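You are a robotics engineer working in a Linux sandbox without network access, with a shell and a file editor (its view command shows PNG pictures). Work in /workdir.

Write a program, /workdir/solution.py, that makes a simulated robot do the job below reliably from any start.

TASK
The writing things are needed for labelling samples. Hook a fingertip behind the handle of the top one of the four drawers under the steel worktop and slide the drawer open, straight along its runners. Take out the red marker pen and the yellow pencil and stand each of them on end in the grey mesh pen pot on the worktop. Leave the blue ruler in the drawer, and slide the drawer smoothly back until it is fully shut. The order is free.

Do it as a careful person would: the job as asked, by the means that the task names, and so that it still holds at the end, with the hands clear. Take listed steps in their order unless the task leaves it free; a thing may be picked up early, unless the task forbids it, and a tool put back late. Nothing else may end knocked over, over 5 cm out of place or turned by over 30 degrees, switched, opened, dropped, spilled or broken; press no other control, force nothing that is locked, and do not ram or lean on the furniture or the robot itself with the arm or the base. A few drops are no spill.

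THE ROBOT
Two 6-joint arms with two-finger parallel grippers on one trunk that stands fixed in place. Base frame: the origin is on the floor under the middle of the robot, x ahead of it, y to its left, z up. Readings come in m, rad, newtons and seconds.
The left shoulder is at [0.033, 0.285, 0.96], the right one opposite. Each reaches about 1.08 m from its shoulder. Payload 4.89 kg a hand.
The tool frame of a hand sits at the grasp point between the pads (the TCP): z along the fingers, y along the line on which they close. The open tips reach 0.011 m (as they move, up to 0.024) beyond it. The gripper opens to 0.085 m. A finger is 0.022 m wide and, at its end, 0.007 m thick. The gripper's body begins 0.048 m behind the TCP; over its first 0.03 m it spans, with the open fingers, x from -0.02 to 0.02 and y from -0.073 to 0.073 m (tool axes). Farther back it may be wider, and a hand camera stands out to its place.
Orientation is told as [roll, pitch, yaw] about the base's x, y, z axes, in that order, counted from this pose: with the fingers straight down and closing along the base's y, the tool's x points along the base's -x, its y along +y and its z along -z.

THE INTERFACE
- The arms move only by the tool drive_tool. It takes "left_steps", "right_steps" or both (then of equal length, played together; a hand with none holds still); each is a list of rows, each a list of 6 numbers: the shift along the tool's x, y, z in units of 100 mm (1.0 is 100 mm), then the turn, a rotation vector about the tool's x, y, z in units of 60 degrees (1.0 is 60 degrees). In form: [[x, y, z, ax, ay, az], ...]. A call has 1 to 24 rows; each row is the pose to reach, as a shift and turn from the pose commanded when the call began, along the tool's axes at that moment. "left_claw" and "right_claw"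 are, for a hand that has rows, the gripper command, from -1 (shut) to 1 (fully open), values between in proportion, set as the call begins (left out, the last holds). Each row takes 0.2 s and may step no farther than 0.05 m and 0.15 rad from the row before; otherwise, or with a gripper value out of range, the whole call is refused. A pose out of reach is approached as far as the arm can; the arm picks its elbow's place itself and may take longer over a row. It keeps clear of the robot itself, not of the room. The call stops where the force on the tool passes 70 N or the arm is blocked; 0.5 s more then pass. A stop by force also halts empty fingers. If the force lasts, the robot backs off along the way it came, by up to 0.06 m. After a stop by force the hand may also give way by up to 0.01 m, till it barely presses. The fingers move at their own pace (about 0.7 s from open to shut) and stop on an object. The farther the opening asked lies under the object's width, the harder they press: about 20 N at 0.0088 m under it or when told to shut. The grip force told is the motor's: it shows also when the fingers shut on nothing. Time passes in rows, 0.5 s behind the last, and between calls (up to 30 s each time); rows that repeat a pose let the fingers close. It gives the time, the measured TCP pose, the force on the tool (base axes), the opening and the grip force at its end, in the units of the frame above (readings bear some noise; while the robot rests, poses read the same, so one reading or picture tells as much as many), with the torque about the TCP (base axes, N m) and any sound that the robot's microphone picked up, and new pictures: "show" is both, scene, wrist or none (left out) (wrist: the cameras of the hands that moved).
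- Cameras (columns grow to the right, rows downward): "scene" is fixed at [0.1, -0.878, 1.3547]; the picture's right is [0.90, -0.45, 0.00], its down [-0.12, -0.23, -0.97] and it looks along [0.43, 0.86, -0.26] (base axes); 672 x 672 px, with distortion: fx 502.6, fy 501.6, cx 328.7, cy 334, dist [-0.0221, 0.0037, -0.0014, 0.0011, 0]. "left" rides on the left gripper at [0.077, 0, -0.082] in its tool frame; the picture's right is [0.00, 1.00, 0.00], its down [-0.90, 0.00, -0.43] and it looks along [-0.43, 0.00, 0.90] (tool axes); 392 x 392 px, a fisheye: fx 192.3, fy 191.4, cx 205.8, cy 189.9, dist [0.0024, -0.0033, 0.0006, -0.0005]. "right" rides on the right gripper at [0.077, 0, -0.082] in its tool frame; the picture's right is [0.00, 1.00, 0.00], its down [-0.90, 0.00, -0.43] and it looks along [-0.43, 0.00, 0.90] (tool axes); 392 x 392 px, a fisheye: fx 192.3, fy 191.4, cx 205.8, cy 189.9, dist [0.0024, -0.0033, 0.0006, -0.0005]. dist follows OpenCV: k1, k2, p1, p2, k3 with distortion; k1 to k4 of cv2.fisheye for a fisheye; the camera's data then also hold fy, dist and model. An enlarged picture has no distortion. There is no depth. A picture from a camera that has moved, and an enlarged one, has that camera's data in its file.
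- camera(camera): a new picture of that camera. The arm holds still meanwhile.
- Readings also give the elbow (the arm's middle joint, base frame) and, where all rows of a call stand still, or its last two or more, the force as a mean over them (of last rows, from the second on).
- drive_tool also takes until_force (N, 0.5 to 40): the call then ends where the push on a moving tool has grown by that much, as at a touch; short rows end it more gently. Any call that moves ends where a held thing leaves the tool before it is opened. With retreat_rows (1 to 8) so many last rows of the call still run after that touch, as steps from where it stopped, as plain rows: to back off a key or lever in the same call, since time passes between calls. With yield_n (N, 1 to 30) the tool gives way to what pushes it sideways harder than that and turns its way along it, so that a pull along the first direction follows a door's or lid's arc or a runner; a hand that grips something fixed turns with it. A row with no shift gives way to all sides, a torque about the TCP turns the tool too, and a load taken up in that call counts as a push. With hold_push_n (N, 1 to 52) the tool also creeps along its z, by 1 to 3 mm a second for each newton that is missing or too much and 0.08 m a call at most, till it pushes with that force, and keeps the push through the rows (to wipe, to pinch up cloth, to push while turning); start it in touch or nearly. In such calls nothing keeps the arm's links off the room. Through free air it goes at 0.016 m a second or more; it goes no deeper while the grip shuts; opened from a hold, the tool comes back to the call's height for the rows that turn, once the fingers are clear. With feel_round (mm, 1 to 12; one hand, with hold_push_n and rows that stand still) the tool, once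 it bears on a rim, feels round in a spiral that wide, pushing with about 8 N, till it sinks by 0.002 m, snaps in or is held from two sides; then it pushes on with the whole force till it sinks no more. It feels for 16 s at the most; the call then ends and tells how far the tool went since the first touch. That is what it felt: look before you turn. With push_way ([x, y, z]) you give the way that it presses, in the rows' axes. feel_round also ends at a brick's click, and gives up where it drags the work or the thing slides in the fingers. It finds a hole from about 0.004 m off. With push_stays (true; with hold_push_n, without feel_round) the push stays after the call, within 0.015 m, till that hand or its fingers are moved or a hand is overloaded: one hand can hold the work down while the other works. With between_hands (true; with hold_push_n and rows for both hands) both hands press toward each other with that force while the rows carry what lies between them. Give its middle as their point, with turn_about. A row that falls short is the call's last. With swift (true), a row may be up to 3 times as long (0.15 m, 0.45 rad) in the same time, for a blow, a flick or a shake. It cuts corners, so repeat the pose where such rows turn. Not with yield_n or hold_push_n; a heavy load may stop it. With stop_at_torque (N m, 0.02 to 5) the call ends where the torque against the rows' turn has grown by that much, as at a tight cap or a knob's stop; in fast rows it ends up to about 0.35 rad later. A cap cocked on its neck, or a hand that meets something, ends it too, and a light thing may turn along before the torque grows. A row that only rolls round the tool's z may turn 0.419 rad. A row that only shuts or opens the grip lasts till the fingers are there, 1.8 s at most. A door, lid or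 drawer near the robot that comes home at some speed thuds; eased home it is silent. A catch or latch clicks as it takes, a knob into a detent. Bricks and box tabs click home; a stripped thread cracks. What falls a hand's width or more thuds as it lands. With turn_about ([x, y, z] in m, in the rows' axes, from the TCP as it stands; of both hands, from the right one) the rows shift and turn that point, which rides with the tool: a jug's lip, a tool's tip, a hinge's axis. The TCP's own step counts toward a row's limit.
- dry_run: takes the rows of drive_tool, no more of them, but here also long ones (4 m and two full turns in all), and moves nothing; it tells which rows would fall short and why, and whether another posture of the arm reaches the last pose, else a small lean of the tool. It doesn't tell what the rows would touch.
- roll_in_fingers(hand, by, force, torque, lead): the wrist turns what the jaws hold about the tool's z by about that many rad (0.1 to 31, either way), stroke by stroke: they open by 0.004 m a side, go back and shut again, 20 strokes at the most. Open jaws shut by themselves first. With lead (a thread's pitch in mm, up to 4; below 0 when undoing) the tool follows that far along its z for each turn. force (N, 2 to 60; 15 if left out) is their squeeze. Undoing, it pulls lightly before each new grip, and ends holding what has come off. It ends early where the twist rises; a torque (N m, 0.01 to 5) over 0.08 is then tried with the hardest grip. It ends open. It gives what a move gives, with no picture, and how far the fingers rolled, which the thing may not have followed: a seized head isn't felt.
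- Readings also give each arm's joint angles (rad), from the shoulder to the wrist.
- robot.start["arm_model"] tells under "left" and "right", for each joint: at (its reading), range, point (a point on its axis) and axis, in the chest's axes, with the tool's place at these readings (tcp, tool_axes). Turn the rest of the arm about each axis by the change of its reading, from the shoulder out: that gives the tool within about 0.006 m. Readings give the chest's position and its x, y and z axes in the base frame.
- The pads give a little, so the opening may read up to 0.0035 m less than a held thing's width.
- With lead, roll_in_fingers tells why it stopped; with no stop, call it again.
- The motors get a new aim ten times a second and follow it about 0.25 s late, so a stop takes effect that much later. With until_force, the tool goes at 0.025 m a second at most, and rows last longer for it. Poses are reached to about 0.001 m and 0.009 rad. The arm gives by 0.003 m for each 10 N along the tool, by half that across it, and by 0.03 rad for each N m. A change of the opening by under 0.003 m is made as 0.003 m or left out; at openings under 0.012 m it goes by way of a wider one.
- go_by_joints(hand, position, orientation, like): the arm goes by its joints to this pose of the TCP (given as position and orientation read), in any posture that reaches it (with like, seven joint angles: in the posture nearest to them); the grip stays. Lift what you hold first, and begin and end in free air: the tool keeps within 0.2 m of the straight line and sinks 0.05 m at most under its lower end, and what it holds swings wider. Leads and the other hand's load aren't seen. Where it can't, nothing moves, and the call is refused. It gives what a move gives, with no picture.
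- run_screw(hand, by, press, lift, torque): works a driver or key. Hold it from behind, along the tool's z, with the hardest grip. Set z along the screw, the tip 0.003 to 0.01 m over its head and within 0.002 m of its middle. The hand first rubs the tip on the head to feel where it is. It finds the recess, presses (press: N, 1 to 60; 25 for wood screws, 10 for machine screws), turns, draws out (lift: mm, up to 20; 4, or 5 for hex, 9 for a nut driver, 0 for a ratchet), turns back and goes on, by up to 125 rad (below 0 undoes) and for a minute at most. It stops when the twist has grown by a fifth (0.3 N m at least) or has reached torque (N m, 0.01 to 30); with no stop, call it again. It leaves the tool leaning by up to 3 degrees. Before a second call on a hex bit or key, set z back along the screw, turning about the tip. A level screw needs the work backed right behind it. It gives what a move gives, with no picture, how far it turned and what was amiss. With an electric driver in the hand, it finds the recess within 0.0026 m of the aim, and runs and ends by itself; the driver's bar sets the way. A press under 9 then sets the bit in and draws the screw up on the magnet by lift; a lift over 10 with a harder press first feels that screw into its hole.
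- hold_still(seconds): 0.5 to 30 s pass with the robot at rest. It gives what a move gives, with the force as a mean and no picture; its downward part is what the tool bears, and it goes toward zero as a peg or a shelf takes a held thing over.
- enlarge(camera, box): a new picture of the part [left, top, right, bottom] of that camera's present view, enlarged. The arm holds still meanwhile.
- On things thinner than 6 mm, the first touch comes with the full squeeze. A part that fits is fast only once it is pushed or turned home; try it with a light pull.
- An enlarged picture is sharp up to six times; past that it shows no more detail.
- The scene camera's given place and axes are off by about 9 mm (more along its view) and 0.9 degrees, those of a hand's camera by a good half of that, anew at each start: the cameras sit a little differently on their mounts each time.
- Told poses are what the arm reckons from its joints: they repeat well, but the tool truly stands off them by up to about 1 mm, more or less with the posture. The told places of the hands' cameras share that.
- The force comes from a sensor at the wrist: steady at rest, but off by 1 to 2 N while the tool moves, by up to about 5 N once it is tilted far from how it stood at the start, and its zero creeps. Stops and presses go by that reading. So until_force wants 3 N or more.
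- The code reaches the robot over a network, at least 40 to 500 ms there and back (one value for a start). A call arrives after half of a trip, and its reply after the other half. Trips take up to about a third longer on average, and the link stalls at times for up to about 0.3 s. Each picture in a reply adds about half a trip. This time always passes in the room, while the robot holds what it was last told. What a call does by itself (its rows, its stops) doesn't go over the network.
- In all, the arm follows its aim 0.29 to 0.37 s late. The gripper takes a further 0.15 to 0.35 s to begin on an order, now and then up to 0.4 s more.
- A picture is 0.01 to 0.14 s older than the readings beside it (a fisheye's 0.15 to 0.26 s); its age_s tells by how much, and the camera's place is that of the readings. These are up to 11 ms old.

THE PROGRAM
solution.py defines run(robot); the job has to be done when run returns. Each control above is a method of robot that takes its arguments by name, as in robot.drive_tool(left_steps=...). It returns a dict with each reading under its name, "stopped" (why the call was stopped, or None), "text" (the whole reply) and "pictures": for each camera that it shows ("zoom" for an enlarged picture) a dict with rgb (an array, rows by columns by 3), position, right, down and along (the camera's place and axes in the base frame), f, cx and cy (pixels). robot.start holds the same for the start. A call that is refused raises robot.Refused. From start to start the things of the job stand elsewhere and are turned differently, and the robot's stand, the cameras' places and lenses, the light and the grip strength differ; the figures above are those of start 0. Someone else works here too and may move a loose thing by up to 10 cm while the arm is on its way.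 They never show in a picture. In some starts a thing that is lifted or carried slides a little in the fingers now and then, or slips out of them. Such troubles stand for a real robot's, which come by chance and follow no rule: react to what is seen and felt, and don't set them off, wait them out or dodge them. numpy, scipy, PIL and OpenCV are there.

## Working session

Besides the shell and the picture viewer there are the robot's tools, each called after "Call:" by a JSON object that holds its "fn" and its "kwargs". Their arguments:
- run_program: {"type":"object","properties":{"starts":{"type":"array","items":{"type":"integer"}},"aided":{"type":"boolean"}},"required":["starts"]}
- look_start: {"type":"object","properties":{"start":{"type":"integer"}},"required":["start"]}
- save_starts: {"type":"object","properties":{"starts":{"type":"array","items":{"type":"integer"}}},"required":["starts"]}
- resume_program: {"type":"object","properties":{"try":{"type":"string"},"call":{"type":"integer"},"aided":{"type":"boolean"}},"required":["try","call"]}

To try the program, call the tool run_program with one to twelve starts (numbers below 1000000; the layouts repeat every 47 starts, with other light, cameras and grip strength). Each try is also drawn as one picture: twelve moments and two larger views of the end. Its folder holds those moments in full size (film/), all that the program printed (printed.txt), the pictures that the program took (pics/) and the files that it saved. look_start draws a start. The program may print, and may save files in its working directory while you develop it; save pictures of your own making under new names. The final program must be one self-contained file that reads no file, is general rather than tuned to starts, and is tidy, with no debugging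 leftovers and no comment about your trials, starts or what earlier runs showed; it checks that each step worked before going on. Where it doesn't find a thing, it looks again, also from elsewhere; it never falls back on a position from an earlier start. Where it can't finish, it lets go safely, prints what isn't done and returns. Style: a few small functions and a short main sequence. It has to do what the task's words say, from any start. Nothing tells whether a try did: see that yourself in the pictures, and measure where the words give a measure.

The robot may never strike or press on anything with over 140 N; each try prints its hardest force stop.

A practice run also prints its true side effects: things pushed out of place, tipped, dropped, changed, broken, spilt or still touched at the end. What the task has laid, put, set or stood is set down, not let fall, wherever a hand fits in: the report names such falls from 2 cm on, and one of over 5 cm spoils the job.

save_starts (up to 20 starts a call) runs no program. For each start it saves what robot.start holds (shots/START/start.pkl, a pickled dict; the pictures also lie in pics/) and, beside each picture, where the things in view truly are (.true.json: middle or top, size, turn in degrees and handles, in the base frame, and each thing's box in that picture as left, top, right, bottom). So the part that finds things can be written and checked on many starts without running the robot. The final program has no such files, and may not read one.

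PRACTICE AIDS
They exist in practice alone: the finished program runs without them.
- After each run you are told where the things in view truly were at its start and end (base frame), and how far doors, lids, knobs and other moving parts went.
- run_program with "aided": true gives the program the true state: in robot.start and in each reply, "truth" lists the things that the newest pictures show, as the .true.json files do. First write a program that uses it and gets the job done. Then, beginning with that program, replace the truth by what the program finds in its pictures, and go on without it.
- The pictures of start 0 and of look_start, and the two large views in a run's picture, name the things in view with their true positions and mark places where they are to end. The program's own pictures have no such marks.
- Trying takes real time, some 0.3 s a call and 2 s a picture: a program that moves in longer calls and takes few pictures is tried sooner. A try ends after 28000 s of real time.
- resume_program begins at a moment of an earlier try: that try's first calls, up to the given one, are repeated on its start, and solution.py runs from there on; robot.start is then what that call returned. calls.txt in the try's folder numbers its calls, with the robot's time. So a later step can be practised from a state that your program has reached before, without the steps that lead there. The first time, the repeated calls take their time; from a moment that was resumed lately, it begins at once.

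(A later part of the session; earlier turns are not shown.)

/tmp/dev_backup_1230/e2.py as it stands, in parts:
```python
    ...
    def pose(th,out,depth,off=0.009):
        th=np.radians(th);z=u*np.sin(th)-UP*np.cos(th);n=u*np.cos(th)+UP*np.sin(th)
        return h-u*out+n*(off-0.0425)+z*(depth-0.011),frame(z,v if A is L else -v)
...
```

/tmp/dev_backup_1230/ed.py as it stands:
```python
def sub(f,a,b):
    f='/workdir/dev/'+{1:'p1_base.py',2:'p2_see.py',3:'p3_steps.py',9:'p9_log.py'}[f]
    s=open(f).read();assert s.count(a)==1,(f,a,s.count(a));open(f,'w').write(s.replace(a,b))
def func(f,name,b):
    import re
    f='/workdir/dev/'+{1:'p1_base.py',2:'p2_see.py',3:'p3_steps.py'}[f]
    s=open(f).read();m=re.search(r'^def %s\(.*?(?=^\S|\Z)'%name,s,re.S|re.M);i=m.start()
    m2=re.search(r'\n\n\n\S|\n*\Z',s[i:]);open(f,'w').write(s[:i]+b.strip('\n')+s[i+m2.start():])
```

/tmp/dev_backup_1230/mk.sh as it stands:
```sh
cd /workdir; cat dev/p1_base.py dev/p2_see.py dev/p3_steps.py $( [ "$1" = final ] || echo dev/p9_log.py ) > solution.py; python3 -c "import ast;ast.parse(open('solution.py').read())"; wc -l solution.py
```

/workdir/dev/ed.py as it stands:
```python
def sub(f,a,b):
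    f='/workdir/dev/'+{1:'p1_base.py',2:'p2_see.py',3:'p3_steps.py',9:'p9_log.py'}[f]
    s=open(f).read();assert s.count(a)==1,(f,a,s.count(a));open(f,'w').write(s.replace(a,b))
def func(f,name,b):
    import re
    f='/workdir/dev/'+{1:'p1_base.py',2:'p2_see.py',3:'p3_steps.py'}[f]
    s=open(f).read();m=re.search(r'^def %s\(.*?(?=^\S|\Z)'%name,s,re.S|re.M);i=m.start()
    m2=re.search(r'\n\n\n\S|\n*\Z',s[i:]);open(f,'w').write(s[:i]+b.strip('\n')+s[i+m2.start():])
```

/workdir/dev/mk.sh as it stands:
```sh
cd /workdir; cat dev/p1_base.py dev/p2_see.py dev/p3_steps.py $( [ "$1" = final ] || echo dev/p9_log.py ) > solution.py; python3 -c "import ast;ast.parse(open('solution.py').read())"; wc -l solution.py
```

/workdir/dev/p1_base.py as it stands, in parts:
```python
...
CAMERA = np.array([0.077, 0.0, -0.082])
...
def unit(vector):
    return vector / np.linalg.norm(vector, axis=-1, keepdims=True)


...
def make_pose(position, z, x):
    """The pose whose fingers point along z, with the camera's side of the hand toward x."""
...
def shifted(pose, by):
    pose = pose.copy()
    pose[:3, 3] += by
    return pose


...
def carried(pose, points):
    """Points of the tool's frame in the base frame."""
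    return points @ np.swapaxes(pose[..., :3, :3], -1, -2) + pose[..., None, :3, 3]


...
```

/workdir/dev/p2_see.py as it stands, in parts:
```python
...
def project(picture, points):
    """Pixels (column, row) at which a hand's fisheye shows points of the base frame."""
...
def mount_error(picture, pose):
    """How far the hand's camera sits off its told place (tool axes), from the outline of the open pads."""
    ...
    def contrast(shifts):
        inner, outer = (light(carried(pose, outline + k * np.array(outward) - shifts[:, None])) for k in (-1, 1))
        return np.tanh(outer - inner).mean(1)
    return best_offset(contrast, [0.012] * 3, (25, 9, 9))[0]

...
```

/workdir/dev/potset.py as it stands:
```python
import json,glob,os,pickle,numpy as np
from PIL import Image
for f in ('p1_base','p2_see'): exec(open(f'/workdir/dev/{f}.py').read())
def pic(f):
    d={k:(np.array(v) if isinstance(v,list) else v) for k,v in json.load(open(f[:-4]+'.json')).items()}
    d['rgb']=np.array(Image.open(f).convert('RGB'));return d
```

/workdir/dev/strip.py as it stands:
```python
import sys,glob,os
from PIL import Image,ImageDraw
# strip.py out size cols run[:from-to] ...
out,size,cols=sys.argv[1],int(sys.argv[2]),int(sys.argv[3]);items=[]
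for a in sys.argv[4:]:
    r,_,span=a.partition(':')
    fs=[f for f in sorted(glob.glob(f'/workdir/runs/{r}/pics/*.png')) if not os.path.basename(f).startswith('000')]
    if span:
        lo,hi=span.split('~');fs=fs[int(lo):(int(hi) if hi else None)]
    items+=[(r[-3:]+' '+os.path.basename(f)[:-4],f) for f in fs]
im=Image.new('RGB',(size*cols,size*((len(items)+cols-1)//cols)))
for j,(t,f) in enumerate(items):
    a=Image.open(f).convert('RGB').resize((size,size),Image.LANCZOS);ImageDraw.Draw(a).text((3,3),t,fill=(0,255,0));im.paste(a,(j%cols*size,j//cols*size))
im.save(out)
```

View /tmp/m.png

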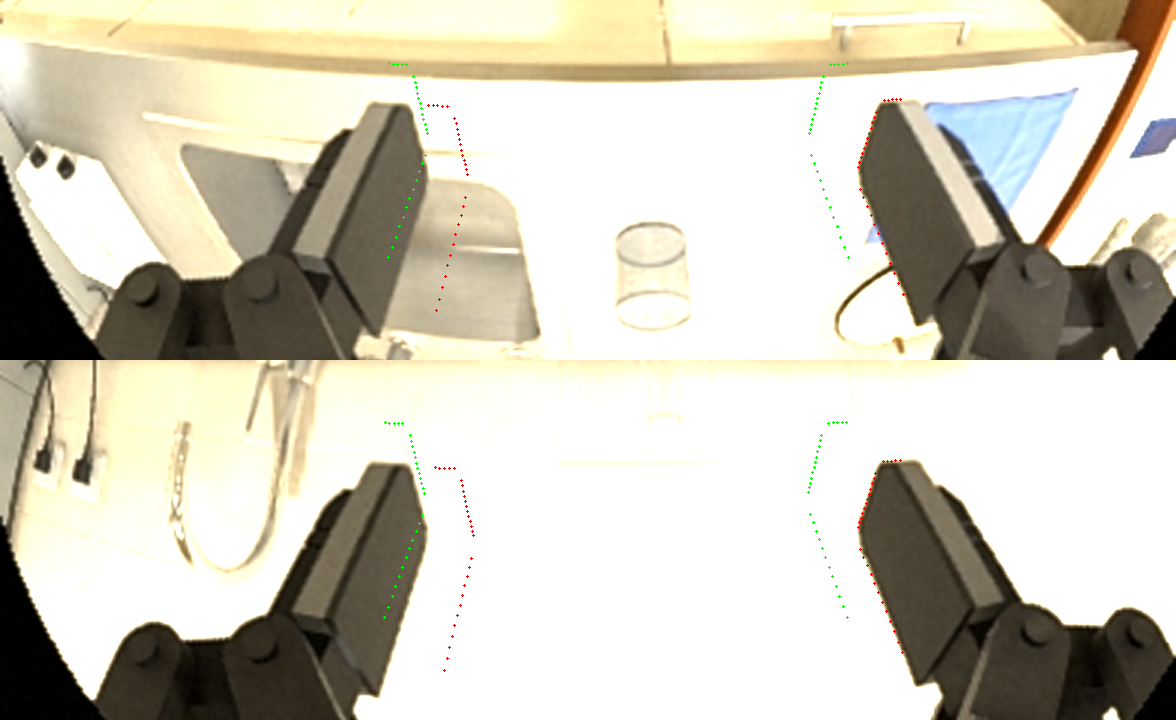

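```bash
cd /workdir && cat > dev/t_mount.py <<'EOF'
exec(open('/workdir/dev/potset.py').read())
from multiprocessing import Pool
bo=best_offset
def one(f):
    global best_offset
    p=pic(f);z=unit(0.9*p['along']-0.43*p['down']);x=unit(-0.43*p['along']-0.9*p['down']);pose=make_pose(p['position'],z,x);pose=shifted(pose,-pose[:3,:3]@CAMERA)
    out=[]
    def best_offset(score,reach,counts):
        for r,c in (([0.012]*3,(25,9,9)),([0.018,0.016,0.024],(37,9,9))):
            b,s=bo(score,r,c);out.append(np.r_[b*1000,s])
        return b,s
    mount_error(p,pose);return out
if __name__=='__main__':
    F={}
    for f in sorted(glob.glob('/workdir/runs/0*/pics/000_left.png')+glob.glob('/workdir/runs/0*/pics/000_right.png')):
        if os.path.exists(f[:-4]+'.json') and len(glob.glob(os.path.dirname(f)+'/*.png'))>14 and open(os.path.dirname(f)+'/../calls.txt').readline().split()[1]<'9.9' and float(open(os.path.dirname(f)+'/../calls.txt').readline().split()[1])<15: F.setdefault(f.split('start')[1],f)
    K=list(F)
    with Pool(2) as P: R=np.array(P.map(one,[F[k] for k in K]))
    print(len(K),'std',R[:,1,:3].std(0).round(1),'max',np.abs(R[:,1,:3]).max(0).round(1),'score pct',np.percentile(R[:,1,3],[0,1,5,50]).round(2))
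    d=np.linalg.norm(R[:,0,:3]-R[:,1,:3],axis=1)
    for i in np.argsort(-d)[:8]: print('diff',K[i],R[i].round(2).tolist())
    for i in np.argsort(R[:,1,3])[:5]: print('low',K[i],R[i].round(2).tolist())
EOF
time OMP_NUM_THREADS=1 timeout 570 python3 dev/t_mount.py
```

```text
332 std [3.7 3.1 5.3] max [11.  10.9 19.6] score pct [0.23 0.28 0.33 0.4 ]
diff 477/pics/000_right.png [[3.96, -10.37, 8.04, 0.31], [-5.1, -5.25, 16.13, 0.49]]
diff 459/pics/000_left.png [[1.0, -3.0, 11.9, 0.34], [-8.0, 1.41, 19.58, 0.52]]
diff 474/pics/000_left.png [[2.69, 6.79, -7.47, 0.3], [8.49, 10.39, -15.45, 0.31]]
diff 359/pics/000_right.png [[3.9, -0.2, -4.0, 0.37], [2.55, -0.19, -5.8, 0.38]]
diff 241/pics/000_left.png [[-2.21, 1.0, 11.0, 0.33], [-3.0, 0.8, 11.08, 0.33]]
diff 360/pics/000_right.png [[-0.47, 3.79, 5.84, 0.38], [-0.9, 3.83, 5.46, 0.38]]
diff 363/pics/000_right.png [[-6.64, -5.53, 1.9, 0.39], [-7.0, -5.52, 1.88, 0.39]]
diff 99/pics/000_left.png [[-0.69, 7.21, -2.69, 0.44], [-0.88, 7.2, -2.93, 0.44]]
low 16/pics/000_left.png [[11.0, 3.21, -7.9, 0.23], [11.0, 3.19, -7.95, 0.23]]
low 109/pics/000_left.png [[2.47, 6.79, -7.26, 0.24], [2.57, 6.83, -7.45, 0.24]]
low 344/pics/000_left.png [[-1.1, -3.69, -6.84, 0.24], [-1.0, -3.64, -6.95, 0.24]]
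low 15/pics/000_left.png [[-1.04, 3.53, 3.2, 0.28], [-1.0, 3.47, 3.21, 0.28]]
low 226/pics/000_left.png [[0.0, 2.31, 8.38, 0.29], [0.0, 2.3, 8.31, 0.29]]
real	2m1.237s
user	3m29.333s
sys	0m27.018s
```

```bash
cd /workdir && python3 - <<'EOF'
exec(open('/workdir/dev/ed.py').read())
sub(2,'''        return np.tanh(outer - inner).mean(1)
    return best_offset(contrast, [0.012] * 3, (25, 9, 9))[0]''','''        each_pad = np.tanh(outer - inner).reshape(len(shifts), 2, -1).mean(2)
        return np.maximum(each_pad, 0).prod(1)
    return best_offset(contrast, [0.018, 0.016, 0.024], (37, 9, 9))[0]''')
EOF
sed -i 's/((\[0.012\]\*3,(25,9,9)),(\[0.018,0.016,0.024\],(37,9,9)))/(([0.012]*3,(25,9,9)),(reach,counts))/; s/np.r_\[b\*1000,s\]/np.r_[b*1000,s**0.5]/' dev/t_mount.py
cat >> dev/t_mount.py <<'EOF'
    ims=[]
    for i in list(np.argsort(-d)[:3])+list(np.argsort(R[:,1,3])[:5]):
        p=pic(F[K[i]]);z=unit(0.9*p['along']-0.43*p['down']);x=unit(-0.43*p['along']-0.9*p['down']);pose=make_pose(p['position'],z,x);pose=shifted(pose,-pose[:3,:3]@CAMERA)
        im=cv2.resize(p['rgb'],None,fx=2,fy=2,interpolation=cv2.INTER_CUBIC)
        for side in (-1,1):
            for a,b,n in (((0.011,0.0436,0.011),(0.011,0.0476,0.011),5),((0.008,0.0426,0.011),(-0.008,0.0426,0.011),12),((-0.011,0.0426,0.007),(-0.011,0.0426,-0.022),12)):
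                u,v=project(p,carried(pose,np.linspace(a,b,n)*(1,side,1)-R[i,1,:3]/1000))
                for x,y in zip(u,v): cv2.circle(im,(int(x*2+1),int(y*2+1)),1,(255,0,0),-1)
        im=im[390:630,100:700].copy();cv2.putText(im,K[i].replace('/pics/000','')[:-4],(5,15),0,0.5,(0,255,0));ims.append(im)
    Image.fromarray(np.vstack([np.hstack(ims[k:k+2]) for k in range(0,8,2)])).save('/tmp/m.png')
EOF
time OMP_NUM_THREADS=1 timeout 570 python3 dev/t_mount.py
```

```text
332 std [3.6 3.1 5.2] max [11.1 10.9 19.6] score pct [0.18 0.25 0.31 0.39]
diff 459/pics/000_left.png [[-2.41, -1.79, 13.15, 0.22], [-8.0, 1.41, 19.58, 0.51]]
diff 477/pics/000_right.png [[-7.96, -3.72, 12.84, 0.21], [-5.0, -5.25, 16.16, 0.48]]
diff 359/pics/000_right.png [[3.9, -0.12, -4.0, 0.37], [2.55, -0.19, -5.8, 0.38]]
diff 364/pics/000_left.png [[2.79, 0.0, 6.0, 0.33], [4.62, 0.19, 6.54, 0.33]]
diff 367/pics/000_left.png [[2.9, 6.31, 7.65, 0.38], [2.88, 5.86, 9.38, 0.39]]
diff 384/pics/000_left.png [[-2.62, -3.69, -7.54, 0.37], [-2.47, -3.83, -6.54, 0.37]]
diff 241/pics/000_left.png [[-2.31, 1.0, 11.0, 0.32], [-3.04, 0.8, 11.08, 0.31]]
diff 360/pics/000_right.png [[-0.47, 3.79, 5.84, 0.38], [-0.9, 3.83, 5.46, 0.38]]
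low 16/pics/000_left.png [[11.1, 3.0, -6.9, 0.18], [11.12, 3.03, -6.95, 0.18]]
low 109/pics/000_left.png [[2.59, 6.79, -6.88, 0.2], [2.59, 6.75, -6.69, 0.2]]
low 344/pics/000_left.png [[-0.2, -3.9, -5.31, 0.22], [-0.12, -3.83, -5.33, 0.22]]
low 474/pics/000_left.png [[2.49, 6.69, -6.92, 0.25], [2.59, 6.66, -7.04, 0.25]]
low 110/pics/000_left.png [[2.65, -0.31, -0.84, 0.27], [2.65, -0.28, -0.83, 0.27]]
real	2m0.770s
user	3m24.977s
sys	0m28.500s
```

View /tmp/m.png

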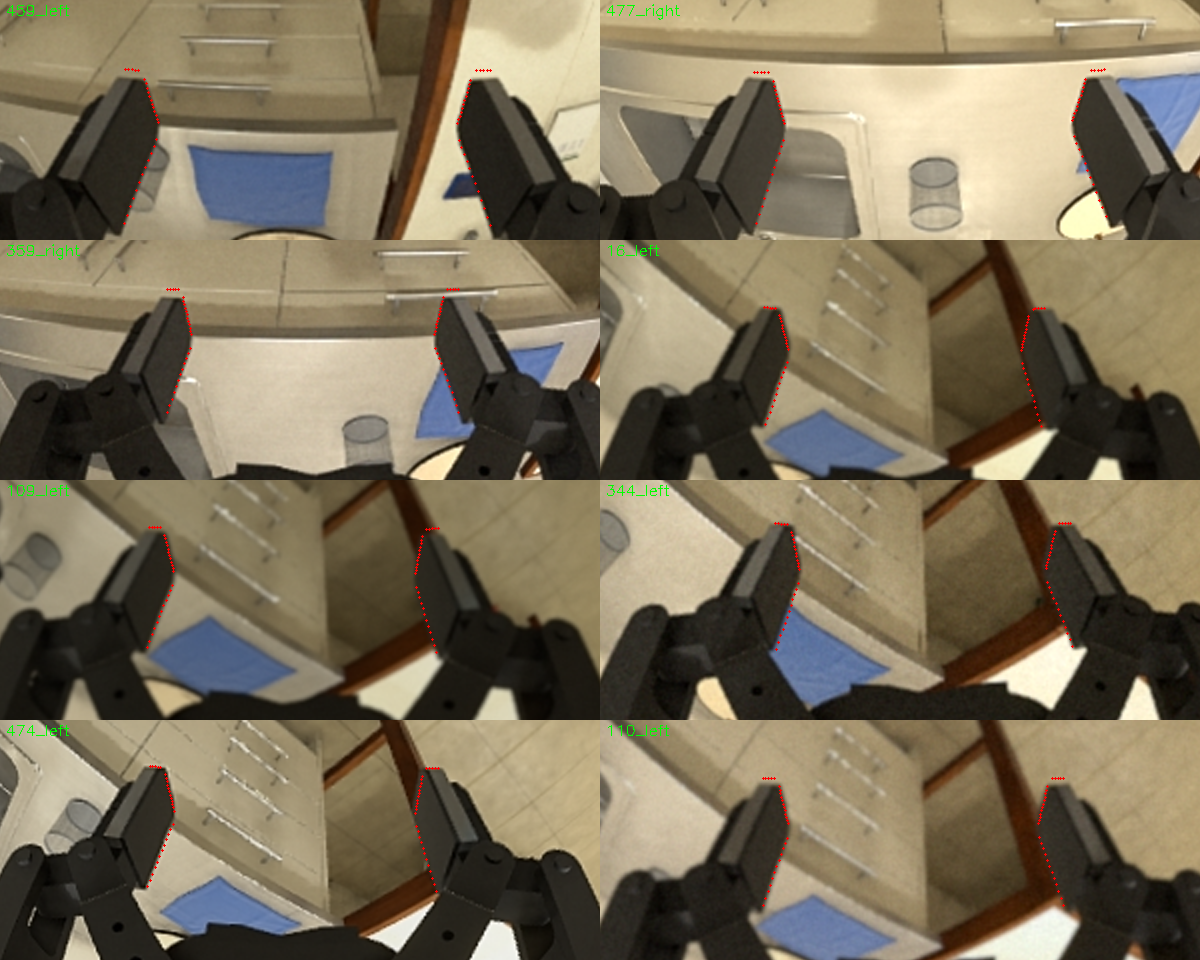

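```bash
cd /workdir && sh dev/mk.sh
```

```text
1047 solution.py
```

Call:
{"fn": "run_program", "kwargs": {"starts": [477,459], "aided": true}}

```text
start 477: the program ran to its end; ended at 215 s after 87 calls; force stops 0; side effects: none; picture: runs/037_start477/film.png
truly, at the start (base frame, m): top sink unit drawer middle [0.975, 0.064, 0.787], slid to 0.0 (shut 0.0, open 0.475); pen pot middle [0.956, -0.228, 0.959], turned 130.0 degrees
truly, at the end (base frame, m): top sink unit drawer middle [0.975, 0.064, 0.787], slid to -0.0 (shut 0.0, open 0.475); marker pen middle [0.969, -0.224, 0.978], turned -169.0 degrees; pen pot middle [0.956, -0.228, 0.959], turned 130.0 degrees; pencil middle [0.973, -0.237, 0.987], turned -168.0 degrees
truly, parts that move: top sink unit drawer slides from 0 (shut) to 475 (open) mm: 0 at the start, 0 to 443.8 on the way, -0 at the end; second sink unit drawer slides from 0 (shut) to 475 (open) mm: 0 at the start, 0 to 0 on the way, 0 at the end; third sink unit drawer slides from 0 (shut) to 475 (open) mm: 0 at the start, 0 to 0 on the way, 0 at the end; tap spout turns from 0 (shut) to 60 (open) degrees: 0 at the start, 0 to 0 on the way, 0 at the end

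start 459: the program ran to its end; ended at 204 s after 88 calls; force stops 0; side effects: none; picture: runs/037_start459/film.png
truly, at the start (base frame, m): top sink unit drawer middle [1.075, 0.114, 0.787], slid to 0.0 (shut 0.0, open 0.475); pen pot middle [0.897, 0.011, 0.959], turned 18.0 degrees
truly, at the end (base frame, m): top sink unit drawer middle [1.075, 0.114, 0.787], slid to -0.0 (shut 0.0, open 0.475); marker pen middle [0.913, 0.006, 0.98], turned 158.0 degrees; pen pot middle [0.897, 0.011, 0.959], turned 18.0 degrees; pencil middle [0.908, -0.007, 0.987], turned 162.0 degrees
truly, parts that move: top sink unit drawer slides from 0 (shut) to 475 (open) mm: 0 at the start, 0 to 461.6 on the way, -0 at the end; second sink unit drawer slides from 0 (shut) to 475 (open) mm: 0 at the start, 0 to 0 on the way, 0 at the end; third sink unit drawer slides from 0 (shut) to 475 (open) mm: 0 at the start, 0 to 0 on the way, 0 at the end
```

```bash
cd /workdir && python3 dev/summ.py '037_*'; for s in 477 459; do grep -E 'find_p' runs/037_start$s/log.txt | grep -oE 'ERR [0-9]+' | tr '\n' ' '; echo; done; sh dev/mk.sh final; awk 'length>120' solution.py | wc -l; cp solution.py dev/final_038.py
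```

```text
037_start459 n=88 t=204.3 take standM pen_in_potM-err36@49 take standP | cabinet=0.82 pot=0.79 pen=0.87 hand=0.92 inpot=0.64 | 
037_start477 n=87 t=215.1 take standM take standP pen_in_potP-err18@79 | cabinet=0.80 pot=0.93 pen=0.88 hand=0.94 inpot=0.76 | 
ERR 5 ERR 3 ERR 2 ERR 1 ERR 3 ERR 4 ERR 2 ERR 2 ERR 2 ERR 3 
ERR 3 ERR 2 ERR 1 ERR 1 ERR 3 ERR 2 ERR 1 ERR 3 ERR 2 ERR 1 
980 solution.py
0
```

Call:
{"fn": "run_program", "kwargs": {"starts": [528,529,531,533,536,537,538,542,546,553,556,562], "aided": false}}

```text
start 528: the program ran to its end; ended at 300 s after 116 calls; force stops 0; side effects: none; picture: runs/038_start528/film.png
truly, at the start (base frame, m): top sink unit drawer middle [0.825, -0.086, 0.787], slid to 0.0 (shut 0.0, open 0.475); pen pot middle [0.931, -0.244, 0.959], turned 99.0 degrees
truly, at the end (base frame, m): top sink unit drawer middle [0.825, -0.086, 0.787], slid to -0.0 (shut 0.0, open 0.475); marker pen middle [0.947, -0.242, 0.979], turned 14.0 degrees; pen pot middle [0.931, -0.244, 0.959], turned 99.0 degrees; pencil middle [0.947, -0.253, 0.986], turned -2.0 degrees
truly, parts that move: top sink unit drawer slides from 0 (shut) to 475 (open) mm: 0 at the start, 0 to 353.9 on the way, -0 at the end; second sink unit drawer slides from 0 (shut) to 475 (open) mm: 0 at the start, 0 to 0 on the way, 0 at the end; third sink unit drawer slides from 0 (shut) to 475 (open) mm: 0 at the start, 0 to 0 on the way, 0 at the end

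start 529: the program ran to its end; ended at 276 s after 111 calls; force stops 0; side effects: none; picture: runs/038_start529/film.png
truly, at the start (base frame, m): top sink unit drawer middle [1.025, 0.014, 0.787], slid to 0.0 (shut 0.0, open 0.475); pen pot middle [1.068, -0.151, 0.959], turned 166.0 degrees
truly, at the end (base frame, m): top sink unit drawer middle [1.025, 0.014, 0.787], slid to -0.0 (shut 0.0, open 0.475); marker pen middle [1.084, -0.149, 0.98], turned 16.0 degrees; pen pot middle [1.068, -0.151, 0.959], turned 166.0 degrees; pencil middle [1.077, -0.135, 0.986], turned -151.0 degrees
truly, parts that move: top sink unit drawer slides from 0 (shut) to 475 (open) mm: 0 at the start, 0 to 463.2 on the way, -0 at the end; second sink unit drawer slides from 0 (shut) to 475 (open) mm: 0 at the start, 0 to 0 on the way, 0 at the end; third sink unit drawer slides from 0 (shut) to 475 (open) mm: 0 at the start, 0 to 0 on the way, 0 at the end

start 531: the program ran to its end; ended at 217 s after 90 calls; force stops 0; side effects: none; picture: runs/038_start531/film.png
truly, at the start (base frame, m): top sink unit drawer middle [0.975, 0.164, 0.787], slid to 0.0 (shut 0.0, open 0.475); pen pot middle [0.946, -0.076, 0.959], turned -53.0 degrees
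truly, at the end (base frame, m): top sink unit drawer middle [0.975, 0.164, 0.787], slid to -0.0 (shut 0.0, open 0.475); marker pen middle [0.962, -0.081, 0.979], turned 156.0 degrees; pen pot middle [0.946, -0.076, 0.959], turned -53.0 degrees; pencil middle [0.967, -0.099, 0.999], turned 169.0 degrees
truly, parts that move: top sink unit drawer slides from 0 (shut) to 475 (open) mm: 0 at the start, 0 to 444.1 on the way, -0 at the end; second sink unit drawer slides from 0 (shut) to 475 (open) mm: 0 at the start, 0 to 0 on the way, 0 at the end; third sink unit drawer slides from 0 (shut) to 475 (open) mm: 0 at the start, 0 to 0 on the way, 0 at the end

start 533: the program ran to its end; ended at 250 s after 90 calls; force stops 0; side effects: none; picture: runs/038_start533/film.png
truly, at the start (base frame, m): top sink unit drawer middle [1.088, -0.078, 0.787], slid to 0.0 (shut 0.0, open 0.475); pen pot middle [0.955, -0.305, 0.959], turned 98.0 degrees
truly, at the end (base frame, m): top sink unit drawer middle [1.088, -0.078, 0.787], slid to -0.0 (shut 0.0, open 0.475); marker pen middle [0.96, -0.306, 0.975], turned 8.0 degrees; pen pot middle [0.955, -0.305, 0.959], turned 98.0 degrees; pencil middle [0.969, -0.291, 0.988], turned 7.0 degrees; tap spout middle [0.777, -0.709, 1.182], turned to 0.0 degrees (shut 0.0, open 60.0)
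truly, parts that move: top sink unit drawer slides from 0 (shut) to 475 (open) mm: 0 at the start, 0 to 471.9 on the way, -0 at the end; tap spout turns from 0 (shut) to 60 (open) degrees: 0 at the start, 0 to 0 on the way, 0 at the end; second sink unit drawer slides from 0 (shut) to 475 (open) mm: 0 at the start, 0 to 0 on the way, 0 at the end; third sink unit drawer slides from 0 (shut) to 475 (open) mm: 0 at the start, 0 to 0 on the way, 0 at the end

start 536: the program ran to its end; ended at 227 s after 94 calls; force stops 0; side effects: none; picture: runs/038_start536/film.png
truly, at the start (base frame, m): top sink unit drawer middle [0.925, 0.114, 0.787], slid to 0.0 (shut 0.0, open 0.475); pen pot middle [0.786, -0.083, 0.959], turned -94.0 degrees
truly, at the end (base frame, m): top sink unit drawer middle [0.925, 0.114, 0.787], slid to -0.0 (shut 0.0, open 0.475); marker pen middle [0.799, -0.092, 0.979], turned 148.0 degrees; pen pot middle [0.786, -0.083, 0.959], turned -94.0 degrees; pencil middle [0.806, -0.083, 0.988], turned -38.0 degrees
truly, parts that move: top sink unit drawer slides from 0 (shut) to 475 (open) mm: 0 at the start, 0 to 452.7 on the way, -0 at the end; second sink unit drawer slides from 0 (shut) to 475 (open) mm: 0 at the start, 0 to 0 on the way, 0 at the end; third sink unit drawer slides from 0 (shut) to 475 (open) mm: 0 at the start, 0 to 0 on the way, 0 at the end

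start 537: the program ran to its end; ended at 270 s after 98 calls; force stops 0; side effects: none; picture: runs/038_start537/film.png
truly, at the start (base frame, m): top sink unit drawer middle [0.975, 0.164, 0.787], slid to 0.0 (shut 0.0, open 0.475); pen pot middle [0.903, -0.164, 0.959], turned 81.0 degrees
truly, at the end (base frame, m): top sink unit drawer middle [0.975, 0.164, 0.787], slid to -0.0 (shut 0.0, open 0.475); marker pen middle [0.916, -0.173, 0.979], turned 140.0 degrees; pen pot middle [0.903, -0.165, 0.959], turned 81.0 degrees; pencil middle [0.915, -0.193, 0.998], turned -27.0 degrees
truly, parts that move: top sink unit drawer slides from 0 (shut) to 475 (open) mm: 0 at the start, 0 to 443 on the way, -0 at the end; second sink unit drawer slides from 0 (shut) to 475 (open) mm: 0 at the start, 0 to 0 on the way, 0 at the end; third sink unit drawer slides from 0 (shut) to 475 (open) mm: 0 at the start, 0 to 0 on the way, 0 at the end; tap spout turns from 0 (shut) to 60 (open) degrees: 0 at the start, 0 to 0 on the way, 0 at the end

start 538: the program ran to its end; ended at 240 s after 101 calls; force stops 0; side effects: none; picture: runs/038_start538/film.png
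truly, at the start (base frame, m): top sink unit drawer middle [0.925, 0.114, 0.787], slid to 0.0 (shut 0.0, open 0.475); pen pot middle [1.004, -0.131, 0.959], turned -105.0 degrees
truly, at the end (base frame, m): top sink unit drawer middle [0.925, 0.114, 0.787], slid to -0.0 (shut 0.0, open 0.475); marker pen middle [1.019, -0.123, 0.98], turned -157.0 degrees; pen pot middle [1.004, -0.131, 0.959], turned -105.0 degrees; pencil middle [1.023, -0.136, 0.987], turned 23.0 degrees
truly, parts that move: top sink unit drawer slides from 0 (shut) to 475 (open) mm: 0 at the start, 0 to 455 on the way, -0 at the end; second sink unit drawer slides from 0 (shut) to 475 (open) mm: 0 at the start, 0 to 0 on the way, 0 at the end; third sink unit drawer slides from 0 (shut) to 475 (open) mm: 0 at the start, 0 to 0 on the way, 0 at the end; tap spout turns from 0 (shut) to 60 (open) degrees: 0 at the start, 0 to 0 on the way, 0 at the end

start 542: the program ran to its end; ended at 265 s after 111 calls; force stops 0; side effects: none; picture: runs/038_start542/film.png
truly, at the start (base frame, m): top sink unit drawer middle [1.175, 0.064, 0.787], slid to 0.0 (shut 0.0, open 0.475); pen pot middle [0.976, -0.211, 0.959], turned -177.0 degrees
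truly, at the end (base frame, m): top sink unit drawer middle [1.175, 0.064, 0.787], slid to -0.0 (shut 0.0, open 0.475); marker pen middle [0.992, -0.21, 0.979], turned -170.0 degrees; pen pot middle [0.976, -0.211, 0.959], turned -177.0 degrees; pencil middle [0.989, -0.199, 0.986], turned -167.0 degrees
truly, parts that move: top sink unit drawer slides from 0 (shut) to 475 (open) mm: 0 at the start, 0 to 461.8 on the way, -0 at the end; second sink unit drawer slides from 0 (shut) to 475 (open) mm: 0 at the start, 0 to 0 on the way, 0 at the end; third sink unit drawer slides from 0 (shut) to 475 (open) mm: 0 at the start, 0 to 0 on the way, 0 at the end

start 546: the program ran to its end; ended at 390 s after 140 calls; force stops 0; side effects: none; picture: runs/038_start546/film.png
truly, at the start (base frame, m): top sink unit drawer middle [0.975, -0.036, 0.787], slid to 0.0 (shut 0.0, open 0.475); pen pot middle [0.897, -0.24, 0.959], turned -13.0 degrees
truly, at the end (base frame, m): top sink unit drawer middle [0.975, -0.036, 0.787], slid to -0.0 (shut 0.0, open 0.475); marker pen middle [0.913, -0.23, 0.98], turned -151.0 degrees; pen pot middle [0.897, -0.24, 0.959], turned -13.0 degrees; pencil middle [0.915, -0.243, 0.986], turned -157.0 degrees
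truly, parts that move: top sink unit drawer slides from 0 (shut) to 475 (open) mm: 0 at the start, 0 to 445.6 on the way, -0 at the end; second sink unit drawer slides from 0 (shut) to 475 (open) mm: 0 at the start, 0 to 0 on the way, 0 at the end; third sink unit drawer slides from 0 (shut) to 475 (open) mm: 0 at the start, 0 to 0 on the way, 0 at the end

start 553: the program ran to its end; ended at 209 s after 87 calls; force stops 0; side effects: none; picture: runs/038_start553/film.png
truly, at the start (base frame, m): top sink unit drawer middle [1.075, 0.114, 0.787], slid to 0.0 (shut 0.0, open 0.475); pen pot middle [0.897, 0.011, 0.959], turned 18.0 degrees
truly, at the end (base frame, m): top sink unit drawer middle [1.075, 0.114, 0.787], slid to -0.0 (shut 0.0, open 0.475); marker pen middle [0.912, 0.001, 0.98], turned 155.0 degrees; pen pot middle [0.898, 0.011, 0.959], turned 18.0 degrees; pencil middle [0.912, 0.016, 0.985], turned -173.0 degrees
truly, parts that move: top sink unit drawer slides from 0 (shut) to 475 (open) mm: 0 at the start, 0 to 462.9 on the way, -0 at the end; second sink unit drawer slides from 0 (shut) to 475 (open) mm: 0 at the start, 0 to 0 on the way, 0 at the end; third sink unit drawer slides from 0 (shut) to 475 (open) mm: 0 at the start, 0 to 0 on the way, 0 at the end

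start 556: the program ran to its end; ended at 218 s after 94 calls; force stops 0; side effects: none; picture: runs/038_start556/film.png
truly, at the start (base frame, m): top sink unit drawer middle [0.912, -0.679, 0.787], slid to 0.0 (shut 0.0, open 0.475); pen pot middle [0.64, -0.783, 0.959], turned 31.0 degrees
truly, at the end (base frame, m): top sink unit drawer middle [0.912, -0.679, 0.787], slid to -0.0 (shut 0.0, open 0.475); marker pen middle [0.655, -0.789, 0.979], turned 151.0 degrees; pen pot middle [0.64, -0.782, 0.959], turned 30.0 degrees; pencil middle [0.648, -0.801, 0.988], turned -27.0 degrees
truly, parts that move: top sink unit drawer slides from 0 (shut) to 475 (open) mm: 0 at the start, 0 to 464.5 on the way, -0 at the end; second sink unit drawer slides from 0 (shut) to 475 (open) mm: 0 at the start, 0 to 0 on the way, 0 at the end; third sink unit drawer slides from 0 (shut) to 475 (open) mm: 0 at the start, 0 to 0 on the way, 0 at the end

start 562: the program ran to its end; ended at 228 s after 93 calls; force stops 0; side effects: none; picture: runs/038_start562/film.png
truly, at the start (base frame, m): top sink unit drawer middle [1.159, -0.149, 0.787], slid to 0.0 (shut 0.0, open 0.475); pen pot middle [0.957, -0.304, 0.959], turned -73.0 degrees
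truly, at the end (base frame, m): top sink unit drawer middle [1.159, -0.149, 0.787], slid to -0.0 (shut 0.0, open 0.475); marker pen middle [0.971, -0.3, 0.978], turned 9.0 degrees; pen pot middle [0.958, -0.304, 0.959], turned -73.0 degrees; pencil middle [0.974, -0.312, 0.986], turned 2.0 degrees
truly, parts that move: top sink unit drawer slides from 0 (shut) to 475 (open) mm: 0 at the start, 0 to 461.8 on the way, -0 at the end; second sink unit drawer slides from 0 (shut) to 475 (open) mm: 0 at the start, 0 to 0 on the way, 0 at the end; third sink unit drawer slides from 0 (shut) to 475 (open) mm: 0 at the start, 0 to 0 on the way, 0 at the end
```

```bash
cd /workdir && for d in runs/038_start*; do echo "${d##*start}: printed $(wc -c < $d/printed.txt) cams $(grep -c camera $d/calls.txt) calls $(wc -l < $d/calls.txt)"; done
```

```text
528: printed 0 cams 19 calls 116
529: printed 0 cams 22 calls 111
531: printed 0 cams 17 calls 90
533: printed 0 cams 17 calls 90
536: printed 0 cams 17 calls 94
537: printed 0 cams 18 calls 98
538: printed 0 cams 18 calls 101
542: printed 0 cams 22 calls 111
546: printed 0 cams 28 calls 140
553: printed 0 cams 17 calls 87
556: printed 0 cams 19 calls 94
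562: printed 0 cams 17 calls 93
```

```bash
cd /workdir && python3 dev/strip.py /tmp/m.png 200 6 $(for s in 528 529 531 533 536 537 538 542 546 553 556 562; do echo 038_start$s:-1~; done); python3 dev/strip.py /tmp/m2.png 140 13 038_start546:2~ 038_start529:9~ 038_start542:9~ 038_start556:3~16 038_start528:3~16 038_start537:3~16 038_start538:3~16
```

```text
(no output)
```

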